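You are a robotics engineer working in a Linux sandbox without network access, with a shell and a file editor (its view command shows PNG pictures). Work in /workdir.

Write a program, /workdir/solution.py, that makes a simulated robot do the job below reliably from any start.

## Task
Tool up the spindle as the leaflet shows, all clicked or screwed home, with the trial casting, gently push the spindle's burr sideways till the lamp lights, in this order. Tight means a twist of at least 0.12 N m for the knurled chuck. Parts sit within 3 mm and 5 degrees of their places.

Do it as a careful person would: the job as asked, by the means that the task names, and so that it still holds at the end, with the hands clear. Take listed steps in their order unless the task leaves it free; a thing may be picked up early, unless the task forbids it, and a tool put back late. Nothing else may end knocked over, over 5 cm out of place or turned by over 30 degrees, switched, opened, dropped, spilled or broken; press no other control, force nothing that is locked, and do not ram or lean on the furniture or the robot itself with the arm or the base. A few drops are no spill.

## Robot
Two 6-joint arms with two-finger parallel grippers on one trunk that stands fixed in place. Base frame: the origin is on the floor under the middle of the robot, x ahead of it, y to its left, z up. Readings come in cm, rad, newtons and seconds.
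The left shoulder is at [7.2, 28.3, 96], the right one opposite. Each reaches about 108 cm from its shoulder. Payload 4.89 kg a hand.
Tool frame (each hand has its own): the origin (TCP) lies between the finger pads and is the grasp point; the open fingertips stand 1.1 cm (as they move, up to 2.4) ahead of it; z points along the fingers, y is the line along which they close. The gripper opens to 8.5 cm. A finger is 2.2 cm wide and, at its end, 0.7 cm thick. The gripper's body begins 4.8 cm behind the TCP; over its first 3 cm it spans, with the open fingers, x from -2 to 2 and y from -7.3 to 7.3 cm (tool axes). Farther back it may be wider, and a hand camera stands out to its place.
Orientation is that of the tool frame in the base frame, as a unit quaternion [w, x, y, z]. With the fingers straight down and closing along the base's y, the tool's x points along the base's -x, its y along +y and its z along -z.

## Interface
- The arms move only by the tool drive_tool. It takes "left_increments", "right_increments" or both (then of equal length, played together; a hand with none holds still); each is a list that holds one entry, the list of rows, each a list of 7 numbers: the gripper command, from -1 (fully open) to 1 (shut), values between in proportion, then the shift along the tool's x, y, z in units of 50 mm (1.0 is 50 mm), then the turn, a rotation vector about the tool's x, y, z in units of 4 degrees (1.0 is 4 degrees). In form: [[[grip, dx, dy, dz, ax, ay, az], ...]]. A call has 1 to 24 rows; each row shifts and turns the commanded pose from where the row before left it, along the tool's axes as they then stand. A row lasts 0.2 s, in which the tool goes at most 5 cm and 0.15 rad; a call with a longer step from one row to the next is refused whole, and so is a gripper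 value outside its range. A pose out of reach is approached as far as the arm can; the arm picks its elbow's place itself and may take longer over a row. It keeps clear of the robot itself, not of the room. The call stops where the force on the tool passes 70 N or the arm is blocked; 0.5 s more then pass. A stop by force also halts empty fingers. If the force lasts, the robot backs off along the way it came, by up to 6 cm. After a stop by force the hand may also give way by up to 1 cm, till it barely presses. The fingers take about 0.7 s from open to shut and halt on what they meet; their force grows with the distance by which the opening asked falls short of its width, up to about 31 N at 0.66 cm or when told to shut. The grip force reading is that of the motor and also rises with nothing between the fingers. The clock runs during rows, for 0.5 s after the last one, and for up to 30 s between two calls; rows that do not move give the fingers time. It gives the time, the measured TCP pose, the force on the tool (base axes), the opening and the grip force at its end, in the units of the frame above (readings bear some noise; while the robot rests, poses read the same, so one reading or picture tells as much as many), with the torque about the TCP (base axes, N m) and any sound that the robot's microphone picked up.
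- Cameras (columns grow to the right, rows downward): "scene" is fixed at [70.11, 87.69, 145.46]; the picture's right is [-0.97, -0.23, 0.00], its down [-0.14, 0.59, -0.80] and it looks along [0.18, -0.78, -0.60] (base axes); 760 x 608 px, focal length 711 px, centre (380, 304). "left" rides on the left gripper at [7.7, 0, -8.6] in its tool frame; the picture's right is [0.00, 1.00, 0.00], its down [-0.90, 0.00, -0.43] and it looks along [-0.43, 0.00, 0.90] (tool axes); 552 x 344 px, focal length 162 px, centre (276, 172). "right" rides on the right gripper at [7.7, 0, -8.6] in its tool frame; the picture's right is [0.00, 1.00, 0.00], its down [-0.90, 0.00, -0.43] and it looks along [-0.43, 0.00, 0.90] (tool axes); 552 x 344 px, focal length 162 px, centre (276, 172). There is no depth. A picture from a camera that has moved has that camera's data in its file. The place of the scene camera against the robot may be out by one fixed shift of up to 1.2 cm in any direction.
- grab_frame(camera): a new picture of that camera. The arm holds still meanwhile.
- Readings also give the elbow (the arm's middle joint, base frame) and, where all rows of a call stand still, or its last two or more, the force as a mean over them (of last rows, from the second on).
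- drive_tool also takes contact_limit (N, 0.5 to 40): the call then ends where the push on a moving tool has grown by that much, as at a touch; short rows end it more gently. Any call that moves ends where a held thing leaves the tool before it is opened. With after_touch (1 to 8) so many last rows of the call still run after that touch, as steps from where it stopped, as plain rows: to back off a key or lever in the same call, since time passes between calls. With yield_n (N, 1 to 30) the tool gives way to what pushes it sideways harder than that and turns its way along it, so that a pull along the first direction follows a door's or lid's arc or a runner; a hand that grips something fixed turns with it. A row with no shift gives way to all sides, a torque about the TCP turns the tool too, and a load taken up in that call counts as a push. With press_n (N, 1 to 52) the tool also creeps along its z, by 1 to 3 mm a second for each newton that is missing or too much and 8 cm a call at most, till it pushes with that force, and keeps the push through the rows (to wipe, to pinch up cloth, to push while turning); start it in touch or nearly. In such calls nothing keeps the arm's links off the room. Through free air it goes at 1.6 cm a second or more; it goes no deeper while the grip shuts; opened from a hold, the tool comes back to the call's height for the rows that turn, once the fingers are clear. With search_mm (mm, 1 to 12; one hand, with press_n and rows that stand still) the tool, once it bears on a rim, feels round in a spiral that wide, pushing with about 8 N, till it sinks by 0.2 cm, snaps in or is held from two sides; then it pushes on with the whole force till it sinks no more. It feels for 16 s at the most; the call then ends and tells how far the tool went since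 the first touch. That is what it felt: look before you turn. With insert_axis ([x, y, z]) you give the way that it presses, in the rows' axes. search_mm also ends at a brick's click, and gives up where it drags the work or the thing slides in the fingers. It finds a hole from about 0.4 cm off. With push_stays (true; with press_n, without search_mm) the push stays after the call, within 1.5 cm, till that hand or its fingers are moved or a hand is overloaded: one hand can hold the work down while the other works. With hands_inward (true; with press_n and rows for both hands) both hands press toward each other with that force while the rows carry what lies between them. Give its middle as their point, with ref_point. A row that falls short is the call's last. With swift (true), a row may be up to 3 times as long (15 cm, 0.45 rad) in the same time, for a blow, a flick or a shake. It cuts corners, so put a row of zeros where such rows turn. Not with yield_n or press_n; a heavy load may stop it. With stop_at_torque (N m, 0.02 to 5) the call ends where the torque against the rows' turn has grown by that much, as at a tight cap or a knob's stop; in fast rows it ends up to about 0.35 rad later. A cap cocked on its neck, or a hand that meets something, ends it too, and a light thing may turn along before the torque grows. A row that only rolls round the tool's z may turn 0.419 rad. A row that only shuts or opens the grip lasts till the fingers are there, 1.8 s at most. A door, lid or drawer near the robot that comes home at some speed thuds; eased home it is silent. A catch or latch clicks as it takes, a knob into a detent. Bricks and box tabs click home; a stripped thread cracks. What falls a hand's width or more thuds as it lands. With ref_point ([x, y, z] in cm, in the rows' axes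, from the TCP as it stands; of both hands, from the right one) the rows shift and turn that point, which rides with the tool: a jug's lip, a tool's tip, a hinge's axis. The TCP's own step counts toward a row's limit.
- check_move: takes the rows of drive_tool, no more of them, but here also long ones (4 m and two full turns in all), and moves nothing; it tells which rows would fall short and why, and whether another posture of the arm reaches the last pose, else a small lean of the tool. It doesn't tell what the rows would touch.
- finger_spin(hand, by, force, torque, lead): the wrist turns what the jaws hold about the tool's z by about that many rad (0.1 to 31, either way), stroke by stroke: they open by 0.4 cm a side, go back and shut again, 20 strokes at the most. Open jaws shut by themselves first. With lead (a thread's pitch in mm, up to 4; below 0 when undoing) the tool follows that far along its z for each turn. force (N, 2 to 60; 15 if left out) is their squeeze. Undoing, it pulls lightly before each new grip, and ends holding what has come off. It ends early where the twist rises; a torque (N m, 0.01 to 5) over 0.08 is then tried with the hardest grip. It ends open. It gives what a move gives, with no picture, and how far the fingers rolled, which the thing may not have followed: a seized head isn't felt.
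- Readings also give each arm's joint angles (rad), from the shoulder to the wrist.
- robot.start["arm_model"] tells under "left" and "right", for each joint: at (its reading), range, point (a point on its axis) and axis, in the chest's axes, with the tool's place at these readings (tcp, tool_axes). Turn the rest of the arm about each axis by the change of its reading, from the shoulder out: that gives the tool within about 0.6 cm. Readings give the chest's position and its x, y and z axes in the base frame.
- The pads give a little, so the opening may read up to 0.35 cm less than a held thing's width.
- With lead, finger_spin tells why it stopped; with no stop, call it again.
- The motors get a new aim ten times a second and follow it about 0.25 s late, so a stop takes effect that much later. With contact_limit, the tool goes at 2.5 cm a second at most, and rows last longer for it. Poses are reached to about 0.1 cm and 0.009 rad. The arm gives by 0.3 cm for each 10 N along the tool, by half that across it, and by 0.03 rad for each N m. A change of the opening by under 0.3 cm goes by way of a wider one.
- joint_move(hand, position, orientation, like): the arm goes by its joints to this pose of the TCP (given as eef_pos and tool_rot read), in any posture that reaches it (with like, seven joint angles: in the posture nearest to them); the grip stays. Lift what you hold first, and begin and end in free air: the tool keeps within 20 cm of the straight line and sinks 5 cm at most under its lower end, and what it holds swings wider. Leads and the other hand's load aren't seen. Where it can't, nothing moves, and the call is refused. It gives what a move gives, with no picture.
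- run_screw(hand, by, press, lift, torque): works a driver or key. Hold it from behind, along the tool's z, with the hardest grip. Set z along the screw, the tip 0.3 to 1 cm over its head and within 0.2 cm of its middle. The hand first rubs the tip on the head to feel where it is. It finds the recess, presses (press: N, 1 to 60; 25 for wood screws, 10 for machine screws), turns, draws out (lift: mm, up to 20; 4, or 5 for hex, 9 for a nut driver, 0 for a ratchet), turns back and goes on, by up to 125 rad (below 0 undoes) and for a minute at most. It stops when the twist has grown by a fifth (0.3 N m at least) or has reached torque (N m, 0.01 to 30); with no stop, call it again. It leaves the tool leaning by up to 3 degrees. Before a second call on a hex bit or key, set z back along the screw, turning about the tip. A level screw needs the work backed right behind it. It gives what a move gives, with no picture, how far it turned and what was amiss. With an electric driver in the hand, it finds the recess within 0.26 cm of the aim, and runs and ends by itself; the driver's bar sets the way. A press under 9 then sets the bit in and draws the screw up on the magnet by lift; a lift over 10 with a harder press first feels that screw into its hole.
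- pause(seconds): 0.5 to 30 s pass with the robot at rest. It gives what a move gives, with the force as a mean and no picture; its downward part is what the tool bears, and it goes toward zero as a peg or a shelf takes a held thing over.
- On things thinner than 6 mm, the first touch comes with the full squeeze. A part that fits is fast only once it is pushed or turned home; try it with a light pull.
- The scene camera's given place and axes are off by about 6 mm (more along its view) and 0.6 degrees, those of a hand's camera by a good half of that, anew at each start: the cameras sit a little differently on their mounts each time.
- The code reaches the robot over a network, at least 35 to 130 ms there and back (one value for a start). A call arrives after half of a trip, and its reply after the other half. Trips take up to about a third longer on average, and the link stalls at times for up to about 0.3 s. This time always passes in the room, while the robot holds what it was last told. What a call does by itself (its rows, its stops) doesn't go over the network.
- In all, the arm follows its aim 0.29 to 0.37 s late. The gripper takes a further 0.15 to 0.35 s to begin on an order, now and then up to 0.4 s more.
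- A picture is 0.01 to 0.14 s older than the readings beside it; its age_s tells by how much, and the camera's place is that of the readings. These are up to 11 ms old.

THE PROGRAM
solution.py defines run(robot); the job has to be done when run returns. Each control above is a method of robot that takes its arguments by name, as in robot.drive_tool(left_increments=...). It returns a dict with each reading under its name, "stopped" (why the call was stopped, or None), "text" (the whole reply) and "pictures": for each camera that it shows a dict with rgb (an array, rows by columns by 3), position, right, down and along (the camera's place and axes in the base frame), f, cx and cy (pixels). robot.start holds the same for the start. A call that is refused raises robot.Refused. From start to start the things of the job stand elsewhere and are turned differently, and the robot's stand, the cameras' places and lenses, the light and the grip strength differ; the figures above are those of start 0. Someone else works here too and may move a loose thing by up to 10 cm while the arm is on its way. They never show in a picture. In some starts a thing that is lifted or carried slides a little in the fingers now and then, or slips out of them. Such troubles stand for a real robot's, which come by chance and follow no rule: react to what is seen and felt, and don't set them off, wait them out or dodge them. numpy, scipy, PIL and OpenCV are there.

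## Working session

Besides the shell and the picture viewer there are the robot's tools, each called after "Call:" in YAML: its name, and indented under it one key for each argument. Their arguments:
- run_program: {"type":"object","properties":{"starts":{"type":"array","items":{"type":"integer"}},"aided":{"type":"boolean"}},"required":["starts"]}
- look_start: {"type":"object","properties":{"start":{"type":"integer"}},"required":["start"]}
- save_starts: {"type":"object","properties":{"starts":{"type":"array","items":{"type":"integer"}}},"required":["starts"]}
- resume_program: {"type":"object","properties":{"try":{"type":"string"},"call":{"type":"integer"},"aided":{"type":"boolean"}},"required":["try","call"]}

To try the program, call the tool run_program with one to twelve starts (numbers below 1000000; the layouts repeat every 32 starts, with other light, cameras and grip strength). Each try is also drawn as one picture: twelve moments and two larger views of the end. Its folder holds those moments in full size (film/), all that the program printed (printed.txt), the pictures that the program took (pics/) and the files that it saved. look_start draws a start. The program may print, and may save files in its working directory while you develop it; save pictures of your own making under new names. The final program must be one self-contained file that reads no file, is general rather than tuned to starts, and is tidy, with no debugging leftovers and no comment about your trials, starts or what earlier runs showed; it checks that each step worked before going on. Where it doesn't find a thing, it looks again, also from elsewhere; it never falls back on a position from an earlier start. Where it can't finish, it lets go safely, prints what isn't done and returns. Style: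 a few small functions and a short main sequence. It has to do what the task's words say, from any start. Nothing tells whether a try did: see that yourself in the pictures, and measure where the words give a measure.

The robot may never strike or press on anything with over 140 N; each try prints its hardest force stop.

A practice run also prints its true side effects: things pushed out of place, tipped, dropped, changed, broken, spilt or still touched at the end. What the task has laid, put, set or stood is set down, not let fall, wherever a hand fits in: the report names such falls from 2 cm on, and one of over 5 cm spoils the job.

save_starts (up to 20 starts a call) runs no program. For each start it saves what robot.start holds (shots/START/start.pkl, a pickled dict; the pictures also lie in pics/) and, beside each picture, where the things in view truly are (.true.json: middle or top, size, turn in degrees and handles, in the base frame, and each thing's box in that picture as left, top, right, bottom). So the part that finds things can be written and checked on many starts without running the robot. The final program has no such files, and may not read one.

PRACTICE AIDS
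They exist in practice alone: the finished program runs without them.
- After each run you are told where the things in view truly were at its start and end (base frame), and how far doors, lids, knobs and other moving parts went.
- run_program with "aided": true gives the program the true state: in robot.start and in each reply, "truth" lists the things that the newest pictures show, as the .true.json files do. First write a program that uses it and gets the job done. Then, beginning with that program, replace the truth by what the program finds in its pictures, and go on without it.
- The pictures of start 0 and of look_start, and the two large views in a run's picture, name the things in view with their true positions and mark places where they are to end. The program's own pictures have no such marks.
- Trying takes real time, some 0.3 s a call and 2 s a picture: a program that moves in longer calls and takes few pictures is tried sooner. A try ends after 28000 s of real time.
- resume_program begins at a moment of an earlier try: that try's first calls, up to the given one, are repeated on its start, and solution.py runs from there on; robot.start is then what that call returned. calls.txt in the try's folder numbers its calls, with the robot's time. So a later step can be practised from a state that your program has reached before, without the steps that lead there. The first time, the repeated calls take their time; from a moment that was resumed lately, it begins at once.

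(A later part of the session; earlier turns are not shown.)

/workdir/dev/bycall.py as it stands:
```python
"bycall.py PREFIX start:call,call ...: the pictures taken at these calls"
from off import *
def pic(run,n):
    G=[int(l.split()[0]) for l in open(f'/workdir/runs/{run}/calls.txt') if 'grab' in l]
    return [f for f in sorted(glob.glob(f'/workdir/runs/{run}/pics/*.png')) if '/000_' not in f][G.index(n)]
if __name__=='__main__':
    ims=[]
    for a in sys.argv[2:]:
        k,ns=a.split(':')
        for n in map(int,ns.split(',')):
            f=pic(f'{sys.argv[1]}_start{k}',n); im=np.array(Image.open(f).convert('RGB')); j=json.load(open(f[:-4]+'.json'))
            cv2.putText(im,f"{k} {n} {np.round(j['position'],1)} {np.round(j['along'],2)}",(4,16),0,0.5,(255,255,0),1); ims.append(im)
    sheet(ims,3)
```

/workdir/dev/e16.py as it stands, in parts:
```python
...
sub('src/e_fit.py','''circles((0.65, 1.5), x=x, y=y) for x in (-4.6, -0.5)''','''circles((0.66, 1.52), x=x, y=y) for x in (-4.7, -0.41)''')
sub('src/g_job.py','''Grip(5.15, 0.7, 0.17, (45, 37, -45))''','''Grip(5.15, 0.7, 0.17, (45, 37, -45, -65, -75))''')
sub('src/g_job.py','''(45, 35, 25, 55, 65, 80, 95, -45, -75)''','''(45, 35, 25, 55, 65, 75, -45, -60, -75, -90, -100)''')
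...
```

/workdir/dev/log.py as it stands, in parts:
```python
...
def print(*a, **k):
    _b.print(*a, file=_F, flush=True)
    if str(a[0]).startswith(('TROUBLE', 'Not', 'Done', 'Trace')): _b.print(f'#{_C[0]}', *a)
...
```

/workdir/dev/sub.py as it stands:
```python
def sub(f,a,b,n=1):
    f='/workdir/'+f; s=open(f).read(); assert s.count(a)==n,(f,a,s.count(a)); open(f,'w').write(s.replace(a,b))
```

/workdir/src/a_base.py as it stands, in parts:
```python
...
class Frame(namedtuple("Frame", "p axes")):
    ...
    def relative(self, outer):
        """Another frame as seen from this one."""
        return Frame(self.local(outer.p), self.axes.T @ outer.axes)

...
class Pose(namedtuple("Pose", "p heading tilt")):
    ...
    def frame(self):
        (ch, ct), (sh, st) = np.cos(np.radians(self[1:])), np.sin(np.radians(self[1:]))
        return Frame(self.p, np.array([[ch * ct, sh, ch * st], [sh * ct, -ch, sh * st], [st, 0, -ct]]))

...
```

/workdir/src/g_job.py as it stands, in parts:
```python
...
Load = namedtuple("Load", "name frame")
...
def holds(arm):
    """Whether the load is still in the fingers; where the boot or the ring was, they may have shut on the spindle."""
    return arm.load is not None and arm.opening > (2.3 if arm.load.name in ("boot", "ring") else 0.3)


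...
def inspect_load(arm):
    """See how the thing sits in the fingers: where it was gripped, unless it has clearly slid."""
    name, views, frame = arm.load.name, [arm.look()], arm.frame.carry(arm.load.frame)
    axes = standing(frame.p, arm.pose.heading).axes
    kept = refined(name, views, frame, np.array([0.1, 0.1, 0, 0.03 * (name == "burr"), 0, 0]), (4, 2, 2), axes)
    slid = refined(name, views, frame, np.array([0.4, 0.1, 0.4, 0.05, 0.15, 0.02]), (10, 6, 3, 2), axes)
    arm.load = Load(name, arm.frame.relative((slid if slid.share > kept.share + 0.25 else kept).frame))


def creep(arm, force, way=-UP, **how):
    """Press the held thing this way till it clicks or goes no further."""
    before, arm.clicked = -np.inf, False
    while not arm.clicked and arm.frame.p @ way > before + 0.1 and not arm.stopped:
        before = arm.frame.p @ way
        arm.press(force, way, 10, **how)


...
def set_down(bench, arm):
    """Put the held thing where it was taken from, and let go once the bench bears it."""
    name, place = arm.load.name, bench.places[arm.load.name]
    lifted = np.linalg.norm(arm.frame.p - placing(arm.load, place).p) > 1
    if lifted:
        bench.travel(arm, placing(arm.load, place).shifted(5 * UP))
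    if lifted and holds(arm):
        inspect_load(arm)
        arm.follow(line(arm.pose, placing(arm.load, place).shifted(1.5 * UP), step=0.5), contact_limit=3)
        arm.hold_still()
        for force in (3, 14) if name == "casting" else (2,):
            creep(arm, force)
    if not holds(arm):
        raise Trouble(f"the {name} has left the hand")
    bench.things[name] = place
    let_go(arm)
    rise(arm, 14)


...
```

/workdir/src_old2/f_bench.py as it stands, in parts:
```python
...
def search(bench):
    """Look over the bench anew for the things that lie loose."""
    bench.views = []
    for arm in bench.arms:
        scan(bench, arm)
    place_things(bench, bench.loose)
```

View /workdir/dev/v.png

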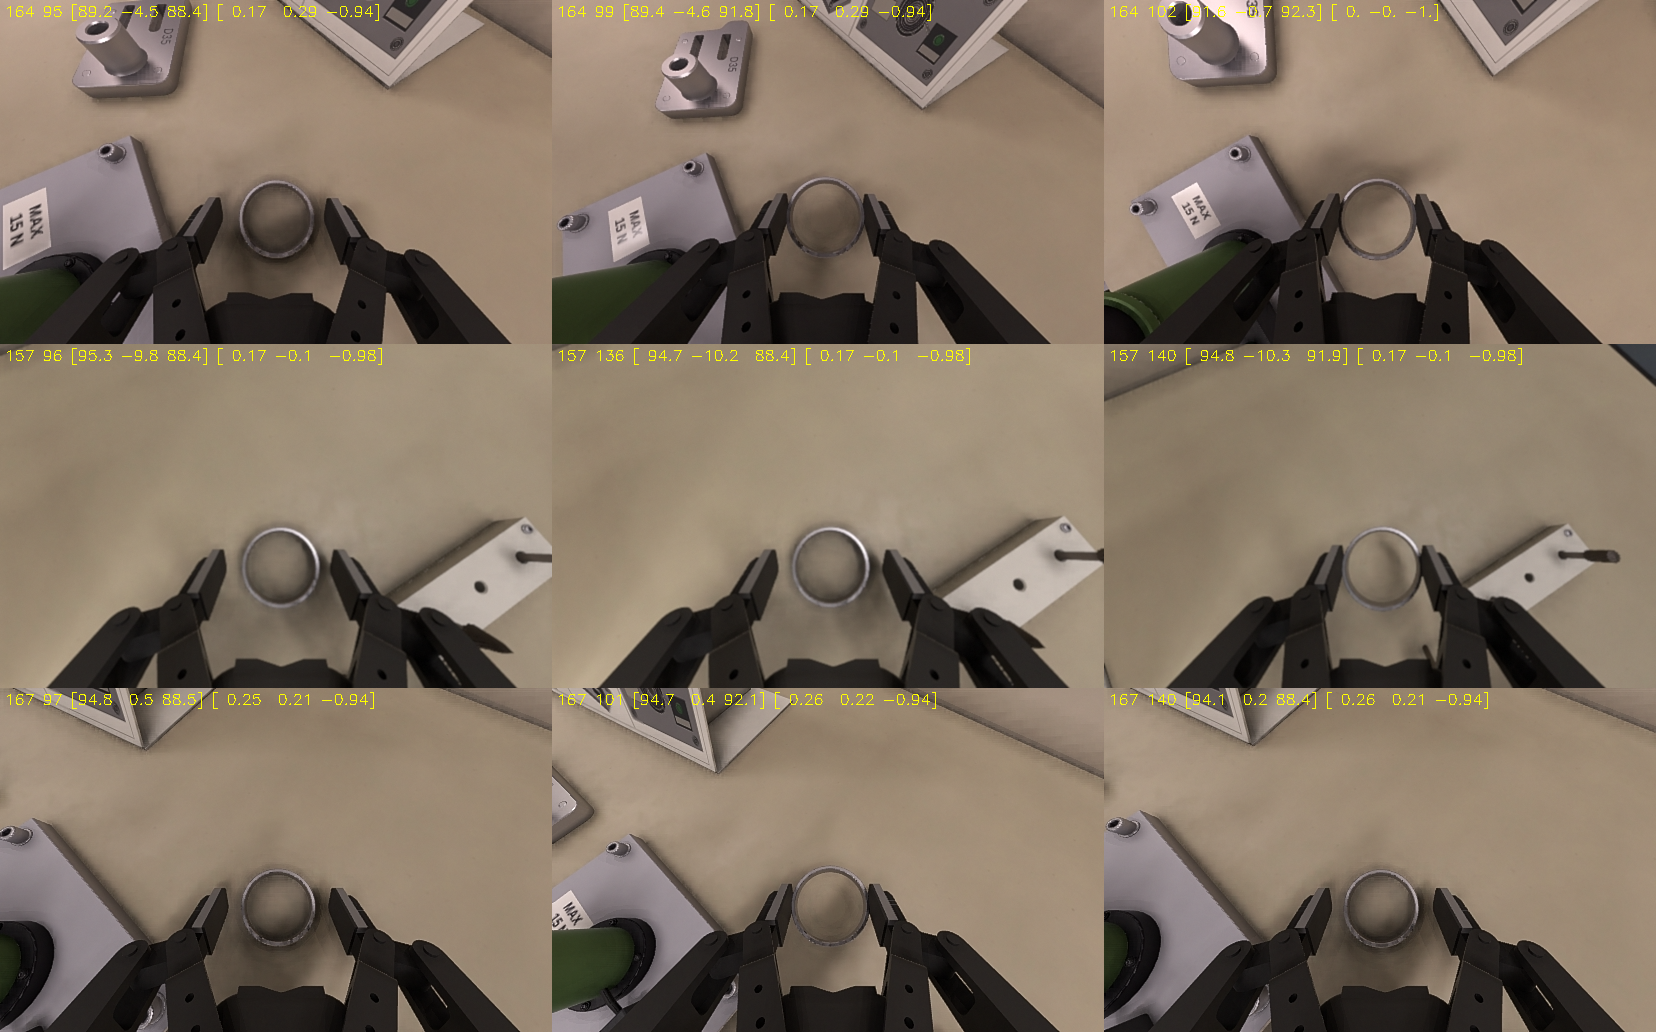

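```bash
cd /workdir; python3 - <<'E'
import glob,re,collections,numpy as np
R=collections.defaultdict(list)
for f in sorted(glob.glob('runs/0[3-6]*/log.txt')):
    prev=None
    for l in open(f):
        m=re.match(r'\s+#(\d+) fit (\w+) share ([\d.]+) err \[(.*)\] tilt est ([\d.]+) true (\d+)',l)
        if m:
            c=(int(m[1]),m[2],float(m[3]),np.array(m[4].split(),float),float(m[5]),int(m[6])%180)
            if prev and prev[:2]==c[:2]: R[c[1]].append((round(c[2]-prev[2],2),prev[2],round(float(np.linalg.norm(prev[3])),2),round(float(np.linalg.norm(c[3])),2),prev[4],c[4],c[5],f[5:-8]))
            prev=c
for n,r in R.items():
    r.sort(reverse=True); print(n,len(r),'gain, kept share, kept err, slid err, kept tilt, slid tilt, true tilt')
    for x in r[:7]: print('  ',x)
    print('   worst kept:',sorted([x for x in r if x[0]<=0.25],key=lambda x:-x[2])[:3])
E
```

```text
chuck 93 gain, kept share, kept err, slid err, kept tilt, slid tilt, true tilt
   (0.29, 0.45, 0.5, 0.68, 97.7, 87.7, 91, '054_start20')
   (0.28, 0.42, 0.09, 0.69, 97.9, 100.8, 98, '054_start30')
   (0.25, 0.37, 0.07, 0.49, 115.2, 129.4, 115, '054_start20')
   (0.24, 0.53, 0.18, 0.38, 79.9, 78.3, 80, '054_start4')
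   (0.22, 0.54, 0.05, 0.49, 98.0, 100.8, 98, '053_start9')
   (0.22, 0.41, 0.1, 0.49, 114.7, 127.4, 115, '053_start9')
   (0.21, 0.51, 0.18, 0.42, 97.9, 98.2, 98, '055_start0')
   worst kept: [(-0.01, 0.03, 6.6, 6.62, 0.5, 1.9, 150, '030_start24'), (0.0, 0.75, 0.62, 0.65, 98.1, 98.0, 95, '054_start30'), (0.1, 0.69, 0.37, 0.12, 80.2, 78.1, 80, '054_start15')]
boot 133 gain, kept share, kept err, slid err, kept tilt, slid tilt, true tilt
   (0.75, 0.12, 0.84, 0.17, 138.9, 178.7, 0, '056_start1')
   (0.46, 0.23, 0.54, 1.24, 0.0, 9.1, 175, '056_start13')
   (0.38, 0.47, 0.19, 0.17, 79.8, 81.3, 80, '054_start4')
   (0.35, 0.54, 0.3, 0.09, 80.1, 75.1, 80, '053_start9')
   (0.35, 0.53, 0.07, 0.13, 115.2, 114.7, 115, '055_start13')
   (0.32, 0.58, 0.21, 0.27, 0.0, 1.3, 0, '035_start46')
   (0.32, 0.58, 0.19, 0.12, 120.5, 122.9, 120, '060_start9')
   worst kept: [(0.08, 0.63, 0.31, 0.06, 124.6, 128.7, 122, '060_start19'), (0.23, 0.46, 0.27, 0.24, 115.2, 110.5, 115, '054_start20'), (0.18, 0.73, 0.26, 0.31, 0.0, 2.2, 0, '056_start1')]
ring 77 gain, kept share, kept err, slid err, kept tilt, slid tilt, true tilt
   (0.44, 0.19, 2.9, 0.39, 0.6, 20.9, 29, '062_start12')
   (0.22, 0.34, 0.14, 0.4, 0.2, 20.7, 0, '054_start30')
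   (0.17, 0.43, 0.16, 0.47, 0.4, 20.7, 0, '062_start12')
   (0.16, 0.43, 0.06, 0.57, 0.2, 13.5, 0, '061_start20')
   (0.16, 0.29, 0.13, 0.81, 70.3, 78.4, 70, '065_start3')
   (0.15, 0.42, 0.18, 0.38, 0.4, 9.6, 0, '039_start94')
   (0.14, 0.48, 0.16, 0.2, 0.0, 0.8, 0, '062_start3')
   worst kept: [(0.14, 0.43, 0.33, 0.25, 0.1, 21.8, 12, '044_start42'), (0.1, 0.4, 0.23, 0.49, 0.6, 21.4, 176, '064_start3'), (0.03, 0.44, 0.23, 0.48, 0.1, 22.1, 0, '061_start12')]
burr 41 gain, kept share, kept err, slid err, kept tilt, slid tilt, true tilt
   (0.21, 0.46, 0.24, 0.38, 0.5, 1.2, 1, '035_start46')
   (0.12, 0.55, 0.2, 0.25, 0.9, 1.6, 0, '039_start46')
   (0.12, 0.42, 0.3, 0.52, 83.0, 81.6, 82, '038_start49')
   (0.09, 0.73, 0.11, 0.16, 83.1, 80.6, 83, '036_start49')
   (0.08, 0.63, 0.05, 0.41, 1.1, 0.6, 0, '035_start42')
   (0.06, 0.57, 0.09, 0.17, 83.0, 81.2, 82, '039_start46')
   (0.06, 0.56, 0.15, 0.25, 83.0, 81.8, 82, '061_start20')
   worst kept: [(0.0, 0.5, 1.09, 1.0, 74.6, 73.7, 104, '039_start46'), (0.0, 0.52, 0.47, 0.44, 73.9, 77.5, 82, '039_start46'), (0.03, 0.59, 0.31, 0.34, 83.0, 81.9, 82, '061_start20')]
casting 121 gain, kept share, kept err, slid err, kept tilt, slid tilt, true tilt
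   (0.76, 0.12, 0.52, 0.36, 0.8, 10.9, 12, '048_start3')
   (0.6, 0.15, 0.81, 0.18, 0.4, 8.6, 8, '048_start104')
   (0.58, 0.19, 1.16, 0.21, 0.2, 2.5, 4, '035_start56')
   (0.55, 0.36, 0.87, 0.12, 4.9, 5.4, 5, '048_start104')
   (0.53, 0.37, 0.43, 0.21, 0.3, 3.5, 2, '039_start94')
   (0.53, 0.24, 0.25, 0.17, 1.1, 5.4, 5, '039_start29')
   (0.52, 0.34, 1.21, 0.18, 0.3, 2.9, 2, '055_start0')
   worst kept: [(0.23, 0.38, 0.92, 0.2, 0.2, 2.5, 3, '039_start86'), (0.11, 0.51, 0.63, 0.16, 0.5, 4.4, 3, '039_start90'), (0.24, 0.47, 0.58, 0.09, 1.1, 2.8, 3, '047_start104')]
```

```bash
cd /workdir; python3 - <<'E'
import glob,re,collections,numpy as np
W=dict(boot=5.15,ring=5.8,chuck=1.86,burr=1.62,casting=4.1); rest=collections.defaultdict(list)
for f in sorted(glob.glob('runs/0[0-6]*/log.txt')):
    name=None; lost=False; n=0; seen=False
    for l in open(f):
        m=re.search(r' grasp (\w+)',l)
        if m: name=m[1]; lost=False; n=0; seen=False
        m=re.search(r'#(\d+) t([\d.]+) \w (\w+) (.*?) ?p\[.*F\[(.*?)\] w(-?[\d.]+) foot \[(.*?)\](.*)',l)
        if m and name:
            n+=1; foot=np.array(m[7].split(),float); F=np.array(m[5].split(),float)
            if not lost and ('left the tool' in m[8] or float(m[6])<0.3):
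                lost=True
                if name!='casting': print(f[5:-8],name,'call',n,m[3],m[4],'r',round(np.hypot(*foot[:2]),1),'z',foot[2])
            if not seen and 'snap' in m[8]: rest[name].append(foot[2]); seen=True
for n,r in rest.items(): print(n,len(r),np.percentile(r,[5,50,95]))
E
```

```text
027_start29 chuck call 1 drive3  r 11.5 z 5.12
028_start24 chuck call 2 drive13  r 23.3 z 5.85
028_start24 chuck call 2 drive14  r 16.5 z 23.93
030_start24 chuck call 2 drive13  r 23.3 z 5.05
035_start42 burr call 2 drive12  r 11.1 z 18.09
035_start46 boot call 2 drive14  r 20.2 z 24.74
035_start46 boot call 2 drive14  r 21.7 z 24.86
035_start49 burr call 2 drive15  r 21.7 z 14.45
037_start49 burr call 2 drive12  r 32.1 z 4.12
039_start46 chuck call 2 drive1  r 24.8 z 3.95
039_start46 burr call 2 drive24  r 14.3 z 3.95
039_start90 ring call 2 drive24  r 16.2 z 14.12
055_start0 boot call 4 drive1  r 17.3 z 11.91
055_start0 ring call 4 drive1  r 19.1 z 9.04
055_start0 chuck call 4 drive1  r 17.6 z 9.95
055_start0 burr call 4 drive1  r 1.8 z 25.0
055_start1 boot call 4 drive1  r 18.8 z 6.14
055_start1 boot call 2 drive24  r 15.2 z 16.24
055_start11 boot call 4 drive1  r 16.0 z 16.27
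055_start11 ring call 4 drive1  r 16.2 z 16.43
055_start11 chuck call 5 drive1  r 0.1 z 23.05
055_start13 boot call 4 drive1  r 9.7 z 22.67
055_start19 boot call 4 drive1  r 17.2 z 10.66
055_start19 ring call 4 drive1  r 12.5 z 22.11
055_start19 chuck call 4 drive1  r 18.9 z 18.04
055_start19 burr call 4 drive1  r 17.4 z 12.09
055_start5 boot call 4 drive1  r 16.1 z 20.31
055_start5 ring call 4 drive1  r 17.8 z 6.85
055_start5 chuck call 5 drive1  r 0.1 z 23.07
055_start6 boot call 4 drive1  r 15.7 z 22.0
055_start6 ring call 4 drive1  r 17.2 z 14.56
055_start6 chuck call 4 drive1  r 7.4 z 21.92
055_start7 boot call 4 drive1  r 20.9 z 9.58
055_start7 ring call 4 drive1  r 19.4 z 4.73
055_start7 chuck call 4 drive1  r 15.1 z 19.65
056_start1 boot call 2 drive24  r 14.8 z 21.68
056_start22 boot call 1 drive2  r 14.1 z 4.03
060_start19 boot call 1 drive2  r 18.0 z 7.03
060_start19 boot call 1 drive2  r 15.0 z 7.07
060_start4 boot call 1 drive2  r 21.2 z 7.23
061_start12 chuck call 1 drive2  r 40.2 z 4.08
061_start20 burr call 1 drive1  r 7.2 z 1.61
062_start12 ring call 2 drive10  r 17.4 z 1.43
062_start3 ring call 2 drive24  r 31.5 z 8.32
064_start3 ring call 50 drive24  r 0.0 z 20.43
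boot 60 [ 9.869   9.91   10.0515]
ring 51 [ 9.88  9.92 10.19]
burr 36 [19.1575 19.31   19.37  ]
```

```bash
cd /workdir; python3 - <<'E'
import sys; sys.path.insert(0,'dev')
from sub import sub
sub('src/g_job.py','''    arm.load = Load(name, arm.frame.relative((slid if slid.share > kept.share + 0.25 else kept).frame))
''','''    # The ring is seen along its axis, from where a tilt cannot be judged; its place is felt at the spindle instead.
    has_slid = slid.share > kept.share + 0.25 and name != "ring"
    arm.load = Load(name, arm.frame.relative((slid if has_slid else kept).frame))
''')
E
t(){ sed -n "$2,$3p" runs/066_start$1/calls.txt | awk -v k=$1 'BEGIN{printf "%s: ",k}{if(p)printf "%s:%.1f ",$1,$2-p; p=$2}'; echo; }
t 165 236 253; t 156 203 219; t 157 232 246; t 158 187 200; t 158 235 248; t 162 206 218; t 162 243 256
cd dev; python3 bycall.py 066 163:181,212 165:237 157:261,266 158:216,221,268 162:240
```

```text
165: 237:0.2 238:0.9 239:1.0 240:2.7 241:2.8 242:2.8 243:2.8 244:0.9 245:1.0 246:1.6 247:0.9 248:1.8 249:3.0 250:1.4 251:5.2 252:4.8 253:0.1 
156: 204:2.3 205:0.9 206:2.8 207:2.7 208:2.8 209:2.7 210:2.6 211:2.0 212:0.9 213:1.0 214:1.5 215:1.0 216:2.3 217:1.8 218:1.5 219:5.6 
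157: 233:0.1 234:1.9 235:5.8 236:4.2 237:0.9 238:1.0 239:1.5 240:0.9 241:1.6 242:2.9 243:1.4 244:4.5 245:4.8 246:0.1 
158: 188:0.1 189:5.9 190:3.0 191:0.9 192:1.0 193:1.6 194:0.9 195:1.6 196:2.2 197:1.3 198:3.9 199:4.5 200:0.1 
158: 236:0.1 237:1.9 238:4.8 239:1.0 240:1.0 241:0.9 242:1.0 243:1.4 244:2.7 245:1.4 246:3.6 247:4.8 248:0.1 
162: 207:0.2 208:5.8 209:3.0 210:1.0 211:1.6 212:1.0 213:1.4 214:0.9 215:1.0 216:1.6 217:2.4 218:0.1 
162: 244:0.0 245:1.1 246:1.4 247:1.2 248:0.8 249:1.4 250:3.2 251:1.3 252:1.0 253:1.0 254:1.0 255:2.4 256:0.1 
```

View /workdir/dev/v.png

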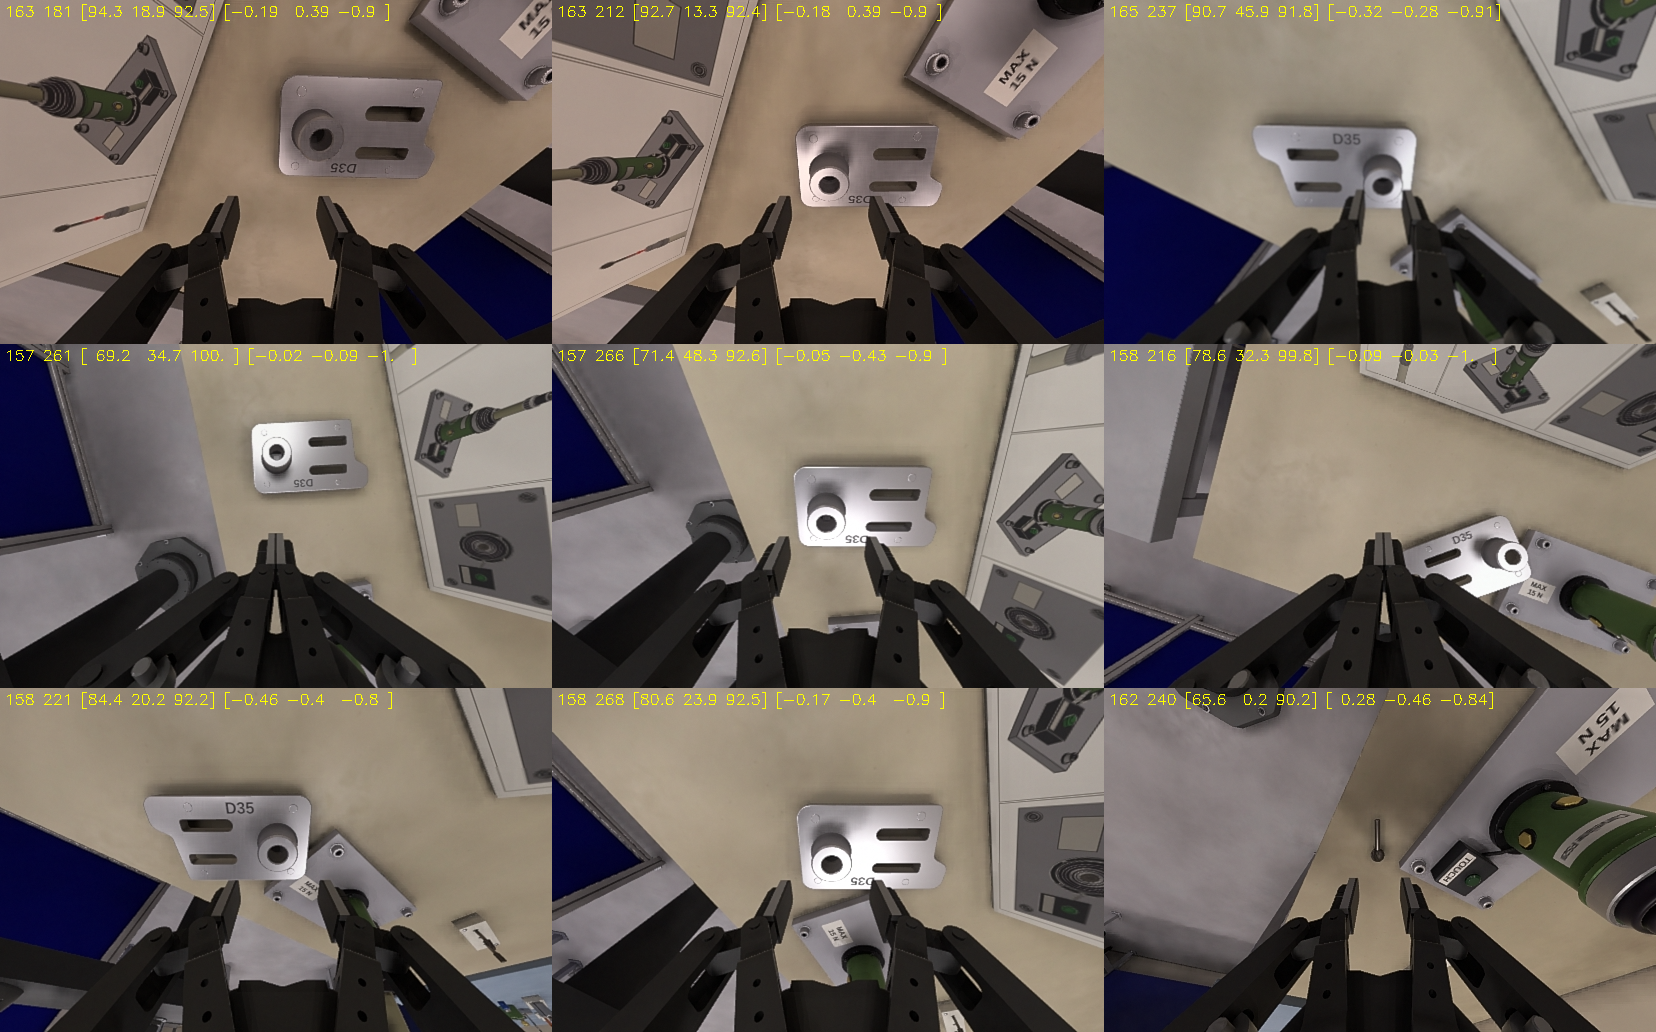

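```bash
cd /workdir; python3 - <<'E'
import sys; sys.path.insert(0,'dev')
from sub import sub
sub('src/g_job.py','''        for force in (3, 14) if name == "casting" else (2,):
            creep(arm, force)
''','''        for force in (3, 14) if name == "casting" else (2,):
            if holds(arm):
                creep(arm, force)
''')
E
cat src/*.py > solution.py; awk 'length>120' solution.py; diff solution.py dev/solution_066.py; grep -n "print\|open(\|truth\|pickle" solution.py; cd dev; python3 fake.py 0 5
```

```text
909,911c909
<     # The ring is seen along its axis, from where a tilt cannot be judged; its place is felt at the spindle instead.
<     has_slid = slid.share > kept.share + 0.25 and name != "ring"
<     arm.load = Load(name, arm.frame.relative((slid if has_slid else kept).frame))
---
>     arm.load = Load(name, arm.frame.relative((slid if slid.share > kept.share + 0.25 else kept).frame))
938,939c936
<             if holds(arm):
<                 creep(arm, force)
---
>             creep(arm, force)
1257:        print(f"Not done, because {trouble}: {', '.join(words for words, *_ in to_do)}.")
0 940 4.9 ['boot r20/45/2', 'ring r30/45/2', 'chuck l-30/45/2', 'burr l10/10/2', 'casting l263/0/2'] ok
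5 1020 5.7 ['boot r30/45/2', 'ring r0/37/2', 'chuck r0/45/2', 'burr l-40/10/2', 'casting l40/0/2'] ok
```

Call:
run_program:
  starts: [168,169,170,171,172,173,174,175,176,177,178,179]

```text
start 168: the program ran to its end; ended at 516 s after 215 calls; force stops 0; side effects: none; picture: runs/067_start168/film.png
truly, at the start (base frame, cm): rubber boot middle [75.5, -35.3, 75.6], turned 144.0 degrees; clamp ring middle [76.0, -14.9, 74.5], turned 43.0 degrees; knurled chuck middle [67.4, -12.7, 75.6], turned 113.0 degrees; round burr middle [90.8, -11.4, 76.4], turned -15.0 degrees; trial casting middle [79.3, 35.3, 76.3], turned -13.0 degrees; test spindle middle [75.0, 8.0, 79.4], turned -90.0 degrees; test spindle nose middle [75.0, 8.0, 88.5], turned to 0.0 degrees (shut -4.0, open 4.0); barrel burr middle [86.5, -25.0, 76.8], turned -90.0 degrees; tapered burr middle [86.5, -17.0, 76.9], turned -90.0 degrees; leaflet middle [102.4, 43.9, 87.3], turned -88.0 degrees
truly, at the end (base frame, cm): rubber boot middle [75.0, 8.0, 85.5], turned -176.0 degrees; clamp ring middle [75.0, 8.0, 84.5], turned 44.0 degrees; knurled chuck middle [75.0, 8.0, 93.5], turned 141.0 degrees; round burr middle [75.0, 8.0, 95.7], turned 4.0 degrees; trial casting middle [79.4, 35.4, 76.3], turned -13.0 degrees; test spindle middle [75.0, 8.0, 79.4], turned -90.0 degrees
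truly, parts that move: test spindle nose turns from -4 (shut) to 4 (open) degrees: 0 at the start, -0.3 to 0.1 on the way, -0 at the end; test spindle gimbal turns from -4 (shut) to 4 (open) degrees: 0 at the start, -0.3 to 1.1 on the way, 1.1 at the end

start 169: the program ran to its end; ended at 542 s after 215 calls; force stops 0; side effects: none; picture: runs/067_start169/film.png
truly, at the start (base frame, cm): rubber boot middle [88.2, 14.2, 75.6], turned -172.0 degrees; clamp ring middle [76.1, -9.0, 74.5], turned 151.0 degrees; knurled chuck middle [76.7, 1.0, 75.6], turned -19.0 degrees; round burr middle [85.9, -26.0, 76.4], turned -136.0 degrees; trial casting middle [73.0, 41.3, 76.3], turned -161.0 degrees; test spindle middle [75.0, 18.0, 79.4], turned -90.0 degrees; test spindle nose middle [75.0, 18.0, 88.5], turned to 0.0 degrees (shut -4.0, open 4.0); test spindle gimbal middle [75.0, 18.0, 84.6], turned to 0.0 degrees (shut -4.0, open 4.0); barrel burr middle [86.5, -15.0, 76.8], turned -90.0 degrees; tapered burr middle [86.5, -7.0, 76.9], turned -90.0 degrees
truly, at the end (base frame, cm): rubber boot middle [75.0, 18.0, 85.5], turned -176.0 degrees; clamp ring middle [75.0, 18.0, 84.5], turned -179.0 degrees; knurled chuck middle [75.0, 18.0, 93.5], turned 10.0 degrees; round burr middle [75.0, 18.0, 95.7], turned -96.0 degrees; trial casting middle [73.0, 41.2, 76.3], turned -160.0 degrees; test spindle middle [75.0, 18.0, 79.4], turned -90.0 degrees
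truly, parts that move: test spindle nose turns from -4 (shut) to 4 (open) degrees: 0 at the start, -0.1 to 0.3 on the way, 0 at the end; test spindle gimbal turns from -4 (shut) to 4 (open) degrees: 0 at the start, -0.5 to 1.1 on the way, -0.1 at the end

start 170: the program ran to its end; ended at 556 s after 218 calls; force stops 0; side effects: none; picture: runs/067_start170/film.png
truly, at the start (base frame, cm): rubber boot middle [92.0, 24.8, 75.6], turned -168.0 degrees; clamp ring middle [92.9, 14.8, 74.5], turned -16.0 degrees; knurled chuck middle [76.0, -29.8, 75.6], turned 31.0 degrees; round burr middle [70.4, -11.9, 76.4], turned -145.0 degrees; trial casting middle [74.8, 40.0, 76.3], turned -13.0 degrees; test spindle middle [75.0, 18.0, 79.4], turned -90.0 degrees; test spindle nose middle [75.0, 18.0, 88.5], turned to 0.0 degrees (shut -4.0, open 4.0); barrel burr middle [86.5, -15.0, 76.8], turned -90.0 degrees
truly, at the end (base frame, cm): rubber boot middle [75.0, 18.0, 85.5], turned -168.0 degrees; clamp ring middle [75.0, 18.0, 84.5], turned -16.0 degrees; knurled chuck middle [75.0, 18.0, 93.5], turned 74.0 degrees; round burr middle [75.0, 18.0, 95.7], turned -145.0 degrees; trial casting middle [74.8, 39.9, 76.3], turned -13.0 degrees; test spindle middle [75.0, 18.0, 79.4], turned -90.0 degrees
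truly, parts that move: test spindle nose turns from -4 (shut) to 4 (open) degrees: 0 at the start, -0.2 to 0.3 on the way, -0 at the end; test spindle gimbal turns from -4 (shut) to 4 (open) degrees: 0 at the start, 0 to 1.1 on the way, 1.1 at the end

start 171: the program ran to its end; ended at 600 s after 248 calls; force stops 0; side effects: none; picture: runs/067_start171/film.png
truly, at the start (base frame, cm): rubber boot middle [65.3, -21.5, 75.6], turned 112.0 degrees; clamp ring middle [90.5, -7.1, 74.5], turned -36.0 degrees; knurled chuck middle [70.3, -35.4, 75.6], turned 90.0 degrees; round burr middle [83.1, -10.7, 76.4], turned -42.0 degrees; trial casting middle [81.6, 33.4, 76.3], turned 117.0 degrees; test spindle middle [75.0, -2.0, 79.4], turned -90.0 degrees; test spindle nose middle [75.0, -2.0, 88.5], turned to 0.0 degrees (shut -4.0, open 4.0); barrel burr middle [86.5, -35.0, 76.8], turned -90.0 degrees; tapered burr middle [86.5, -27.0, 76.9], turned -90.0 degrees
truly, at the end (base frame, cm): rubber boot middle [75.0, -2.0, 85.5], turned 117.0 degrees; clamp ring middle [75.0, -2.0, 84.5], turned -36.0 degrees; knurled chuck middle [75.0, -2.0, 93.5], turned 131.0 degrees; round burr middle [75.0, -2.0, 95.7], turned -33.0 degrees; trial casting middle [81.4, 33.4, 76.3], turned 117.0 degrees; test spindle middle [75.0, -2.0, 79.4], turned -90.0 degrees
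truly, parts that move: test spindle nose turns from -4 (shut) to 4 (open) degrees: 0 at the start, -0.4 to 0.2 on the way, -0 at the end; test spindle gimbal turns from -4 (shut) to 4 (open) degrees: 0 at the start, -0.2 to 1 on the way, 1 at the end

start 172: the program ran to its end; ended at 603 s after 248 calls; force stops 0; side effects: none; picture: runs/067_start172/film.png
truly, at the start (base frame, cm): rubber boot middle [96.9, 2.6, 75.6], turned 167.0 degrees; clamp ring middle [75.0, -25.5, 74.5], turned -16.0 degrees; knurled chuck middle [71.6, -36.3, 75.6], turned 13.0 degrees; round burr middle [90.2, -14.3, 76.4], turned 171.0 degrees; trial casting middle [81.0, 42.3, 76.3], turned -126.0 degrees; test spindle middle [80.0, 3.0, 79.4], turned -90.0 degrees; test spindle nose middle [80.0, 3.0, 88.5], turned to 0.0 degrees (shut -4.0, open 4.0)
truly, at the end (base frame, cm): rubber boot middle [80.0, 3.0, 85.5], turned 167.0 degrees; clamp ring middle [80.0, 3.0, 84.5], turned 14.0 degrees; knurled chuck middle [80.0, 3.0, 93.5], turned 40.0 degrees; round burr middle [80.0, 3.0, 95.7], turned -170.0 degrees; trial casting middle [81.1, 42.2, 76.3], turned -126.0 degrees; test spindle middle [80.0, 3.0, 79.4], turned -90.0 degrees
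truly, parts that move: test spindle nose turns from -4 (shut) to 4 (open) degrees: 0 at the start, -0.1 to 0.3 on the way, -0 at the end; test spindle gimbal turns from -4 (shut) to 4 (open) degrees: 0 at the start, -0.2 to 1.2 on the way, 1.2 at the end

start 173: the program ran to its end; ended at 1055 s after 574 calls; force stops 0; side effects: none; picture: runs/067_start173/film.png
truly, at the start (base frame, cm): rubber boot middle [67.4, -32.1, 75.6], turned 91.0 degrees; clamp ring middle [89.7, 5.6, 74.5], turned -173.0 degrees; knurled chuck middle [93.0, -12.3, 75.6], turned -8.0 degrees; round burr middle [83.7, -37.4, 76.4], turned -156.0 degrees; trial casting middle [84.1, 23.0, 76.3], turned -35.0 degrees; test spindle middle [75.0, -2.0, 79.4], turned -90.0 degrees; test spindle nose middle [75.0, -2.0, 88.5], turned to 0.0 degrees (shut -4.0, open 4.0); test spindle gimbal middle [75.0, -2.0, 84.6], turned to 0.0 degrees (shut -4.0, open 4.0)
truly, at the end (base frame, cm): rubber boot middle [75.0, -2.0, 85.5], turned 131.0 degrees; clamp ring middle [75.0, -2.0, 84.5], turned 164.0 degrees; knurled chuck middle [90.0, -6.8, 75.1], turned 32.0 degrees; round burr middle [83.7, -37.4, 76.4], turned -156.0 degrees; trial casting middle [84.1, 23.0, 76.3], turned -35.0 degrees; test spindle middle [75.0, -2.0, 79.4], turned -90.0 degrees
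truly, parts that move: test spindle nose turns from -4 (shut) to 4 (open) degrees: 0 at the start, -0.1 to 0.2 on the way, -0 at the end; test spindle gimbal turns from -4 (shut) to 4 (open) degrees: 0 at the start, -0.1 to 0.2 on the way, -0 at the end
Not done, because the left arm has no free way: screw the chuck tight, click the burr home, push the burr till the lamp lights, put the casting back.

start 174: the program ran to its end; ended at 738 s after 338 calls; force stops 0; side effects: none; picture: runs/067_start174/film.png
truly, at the start (base frame, cm): rubber boot middle [100.0, -6.5, 75.6], turned 103.0 degrees; clamp ring middle [82.0, -41.6, 74.5], turned -143.0 degrees; knurled chuck middle [77.3, -21.6, 75.6], turned -164.0 degrees; round burr middle [93.8, -6.7, 76.4], turned -84.0 degrees; trial casting middle [84.8, 26.5, 76.3], turned 166.0 degrees; test spindle middle [80.0, 3.0, 79.4], turned -90.0 degrees; test spindle nose middle [80.0, 3.0, 88.5], turned to 0.0 degrees (shut -4.0, open 4.0); test spindle gimbal middle [80.0, 3.0, 84.6], turned to 0.0 degrees (shut -4.0, open 4.0)
truly, at the end (base frame, cm): rubber boot middle [80.0, 3.0, 85.5], turned 109.0 degrees; clamp ring middle [80.0, 3.0, 84.5], turned -102.0 degrees; knurled chuck middle [80.0, 3.0, 93.5], turned -125.0 degrees; round burr middle [80.0, 3.0, 95.7], turned -64.0 degrees; trial casting middle [84.8, 26.5, 76.3], turned 166.0 degrees; test spindle middle [80.0, 3.0, 79.4], turned -90.0 degrees
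truly, parts that move: test spindle nose turns from -4 (shut) to 4 (open) degrees: 0 at the start, -0.3 to 0.5 on the way, 0 at the end; test spindle gimbal turns from -4 (shut) to 4 (open) degrees: 0 at the start, -0.3 to 1.1 on the way, -0.1 at the end

start 175: the program ran to its end; ended at 588 s after 255 calls; force stops 0; side effects: none; picture: runs/067_start175/film.png
truly, at the start (base frame, cm): rubber boot middle [79.0, -21.6, 75.6], turned -101.0 degrees; clamp ring middle [72.2, -35.4, 74.5], turned -140.0 degrees; knurled chuck middle [86.5, -5.7, 75.6], turned 98.0 degrees; round burr middle [99.9, -9.2, 76.4], turned -106.0 degrees; trial casting middle [74.5, 32.0, 76.3], turned -16.0 degrees; test spindle middle [75.0, -2.0, 79.4], turned -90.0 degrees; test spindle nose middle [75.0, -2.0, 88.5], turned to 0.0 degrees (shut -4.0, open 4.0); test spindle gimbal middle [75.0, -2.0, 84.6], turned to 0.0 degrees (shut -4.0, open 4.0); barrel burr middle [86.5, -35.0, 76.8], turned -90.0 degrees; tapered burr middle [86.5, -27.0, 76.9], turned -90.0 degrees
truly, at the end (base frame, cm): rubber boot middle [75.0, -2.0, 85.5], turned -75.0 degrees; clamp ring middle [75.0, -2.0, 84.5], turned -100.0 degrees; knurled chuck middle [75.0, -2.0, 93.5], turned 106.0 degrees; round burr middle [75.0, -2.0, 95.7], turned -86.0 degrees; trial casting middle [74.6, 32.1, 76.3], turned -14.0 degrees; test spindle middle [75.0, -2.0, 79.4], turned -90.0 degrees
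truly, parts that move: test spindle nose turns from -4 (shut) to 4 (open) degrees: 0 at the start, -0.3 to 0.4 on the way, -0 at the end; test spindle gimbal turns from -4 (shut) to 4 (open) degrees: 0 at the start, -0.2 to 1.3 on the way, -0 at the end

start 176: the program ran to its end; ended at 512 s after 214 calls; force stops 0; side effects: none; picture: runs/067_start176/film.png
truly, at the start (base frame, cm): rubber boot middle [69.1, -28.9, 75.6], turned -58.0 degrees; clamp ring middle [88.4, -11.7, 74.5], turned 30.0 degrees; knurled chuck middle [99.7, -35.3, 75.6], turned -66.0 degrees; round burr middle [92.1, 1.4, 76.4], turned 139.0 degrees; trial casting middle [73.4, 26.0, 76.3], turned 92.0 degrees; test spindle middle [75.0, -2.0, 79.4], turned -90.0 degrees; test spindle nose middle [75.0, -2.0, 88.5], turned to 0.0 degrees (shut -4.0, open 4.0); barrel burr middle [86.5, -35.0, 76.8], turned -90.0 degrees; tapered burr middle [86.5, -27.0, 76.9], turned -90.0 degrees
truly, at the end (base frame, cm): rubber boot middle [75.0, -2.0, 85.5], turned -28.0 degrees; clamp ring middle [75.0, -2.0, 84.5], turned 49.0 degrees; knurled chuck middle [75.0, -2.0, 93.5], turned -30.0 degrees; round burr middle [75.0, -2.0, 95.7], turned 119.0 degrees; trial casting middle [73.4, 26.0, 76.3], turned 92.0 degrees; test spindle middle [75.0, -2.0, 79.4], turned -90.0 degrees
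truly, parts that move: test spindle nose turns from -4 (shut) to 4 (open) degrees: 0 at the start, -0.3 to 0.1 on the way, 0 at the end; test spindle gimbal turns from -4 (shut) to 4 (open) degrees: 0 at the start, -0.4 to 0.5 on the way, -0 at the end

start 177: the program ran to its end; ended at 624 s after 264 calls; force stops 0; side effects: none; picture: runs/067_start177/film.png
truly, at the start (base frame, cm): rubber boot middle [64.9, -23.6, 75.6], turned 155.0 degrees; clamp ring middle [68.8, -10.0, 74.5], turned -87.0 degrees; knurled chuck middle [94.3, -25.6, 75.6], turned -116.0 degrees; round burr middle [84.8, -33.2, 76.4], turned -135.0 degrees; trial casting middle [70.3, 37.4, 76.3], turned -118.0 degrees; test spindle middle [75.0, 8.0, 79.4], turned -90.0 degrees; test spindle nose middle [75.0, 8.0, 88.5], turned to 0.0 degrees (shut -4.0, open 4.0); test spindle gimbal middle [75.0, 8.0, 84.6], turned to 0.0 degrees (shut -4.0, open 4.0); barrel burr middle [86.5, -25.0, 76.8], turned -90.0 degrees
truly, at the end (base frame, cm): rubber boot middle [75.0, 8.0, 85.5], turned -176.0 degrees; clamp ring middle [75.0, 8.0, 84.5], turned -68.0 degrees; knurled chuck middle [75.0, 8.0, 93.5], turned -82.0 degrees; round burr middle [75.0, 8.0, 95.7], turned 138.0 degrees; trial casting middle [70.3, 37.4, 76.3], turned -118.0 degrees; test spindle middle [75.0, 8.0, 79.4], turned -90.0 degrees
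truly, parts that move: test spindle nose turns from -4 (shut) to 4 (open) degrees: 0 at the start, -0.1 to 0.8 on the way, -0 at the end; test spindle gimbal turns from -4 (shut) to 4 (open) degrees: 0 at the start, -0.3 to 1.2 on the way, -0.1 at the end

start 178: the program ran to its end; ended at 525 s after 214 calls; force stops 0; side effects: none; picture: runs/067_start178/film.png
truly, at the start (base frame, cm): rubber boot middle [79.8, -13.1, 75.6], turned -38.0 degrees; clamp ring middle [73.7, -23.3, 74.5], turned -64.0 degrees; knurled chuck middle [85.2, -38.5, 75.6], turned 45.0 degrees; round burr middle [91.5, -0.4, 76.4], turned 109.0 degrees; trial casting middle [80.2, 35.0, 76.3], turned 94.0 degrees; test spindle middle [75.0, 3.0, 79.4], turned -90.0 degrees; test spindle nose middle [75.0, 3.0, 88.5], turned to 0.0 degrees (shut -4.0, open 4.0); barrel burr middle [86.5, -30.0, 76.8], turned -90.0 degrees; tapered burr middle [86.5, -22.0, 76.9], turned -90.0 degrees; test spindle gimbal middle [75.0, 3.0, 84.6], turned to 0.0 degrees (shut -4.0, open 4.0)
truly, at the end (base frame, cm): rubber boot middle [75.0, 3.0, 85.5], turned -38.0 degrees; clamp ring middle [75.0, 3.0, 84.5], turned -33.0 degrees; knurled chuck middle [75.0, 3.0, 93.5], turned 90.0 degrees; round burr middle [75.0, 3.0, 95.7], turned 129.0 degrees; trial casting middle [80.3, 35.0, 76.3], turned 95.0 degrees; test spindle middle [75.0, 3.0, 79.4], turned -90.0 degrees
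truly, parts that move: test spindle nose turns from -4 (shut) to 4 (open) degrees: 0 at the start, -0.3 to 0.5 on the way, -0 at the end; test spindle gimbal turns from -4 (shut) to 4 (open) degrees: 0 at the start, -0.3 to 1.2 on the way, -0.1 at the end

start 179: the program ran to its end; ended at 646 s after 265 calls; force stops 0; side effects: none; picture: runs/067_start179/film.png
truly, at the start (base frame, cm): rubber boot middle [78.4, -16.2, 75.6], turned 47.0 degrees; clamp ring middle [93.6, 1.9, 74.5], turned -20.0 degrees; knurled chuck middle [96.5, -6.3, 75.6], turned -96.0 degrees; round burr middle [76.7, -25.2, 76.4], turned 85.0 degrees; trial casting middle [76.0, 39.1, 76.3], turned 154.0 degrees; test spindle middle [75.0, 13.0, 79.4], turned -90.0 degrees; test spindle nose middle [75.0, 13.0, 88.5], turned to 0.0 degrees (shut -4.0, open 4.0); barrel burr middle [86.5, -20.0, 76.8], turned -90.0 degrees; tapered burr middle [86.5, -12.0, 76.9], turned -90.0 degrees
truly, at the end (base frame, cm): rubber boot middle [75.0, 13.0, 85.5], turned 44.0 degrees; clamp ring middle [75.0, 13.0, 84.5], turned -17.0 degrees; knurled chuck middle [75.0, 13.0, 93.5], turned -87.0 degrees; round burr middle [75.0, 13.0, 95.7], turned 114.0 degrees; trial casting middle [75.9, 39.1, 76.3], turned 154.0 degrees; test spindle middle [75.0, 13.0, 79.4], turned -90.0 degrees
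truly, parts that move: test spindle nose turns from -4 (shut) to 4 (open) degrees: 0 at the start, -0.3 to 0.1 on the way, -0 at the end; test spindle gimbal turns from -4 (shut) to 4 (open) degrees: 0 at the start, 0 to 1.1 on the way, 1.1 at the end
```

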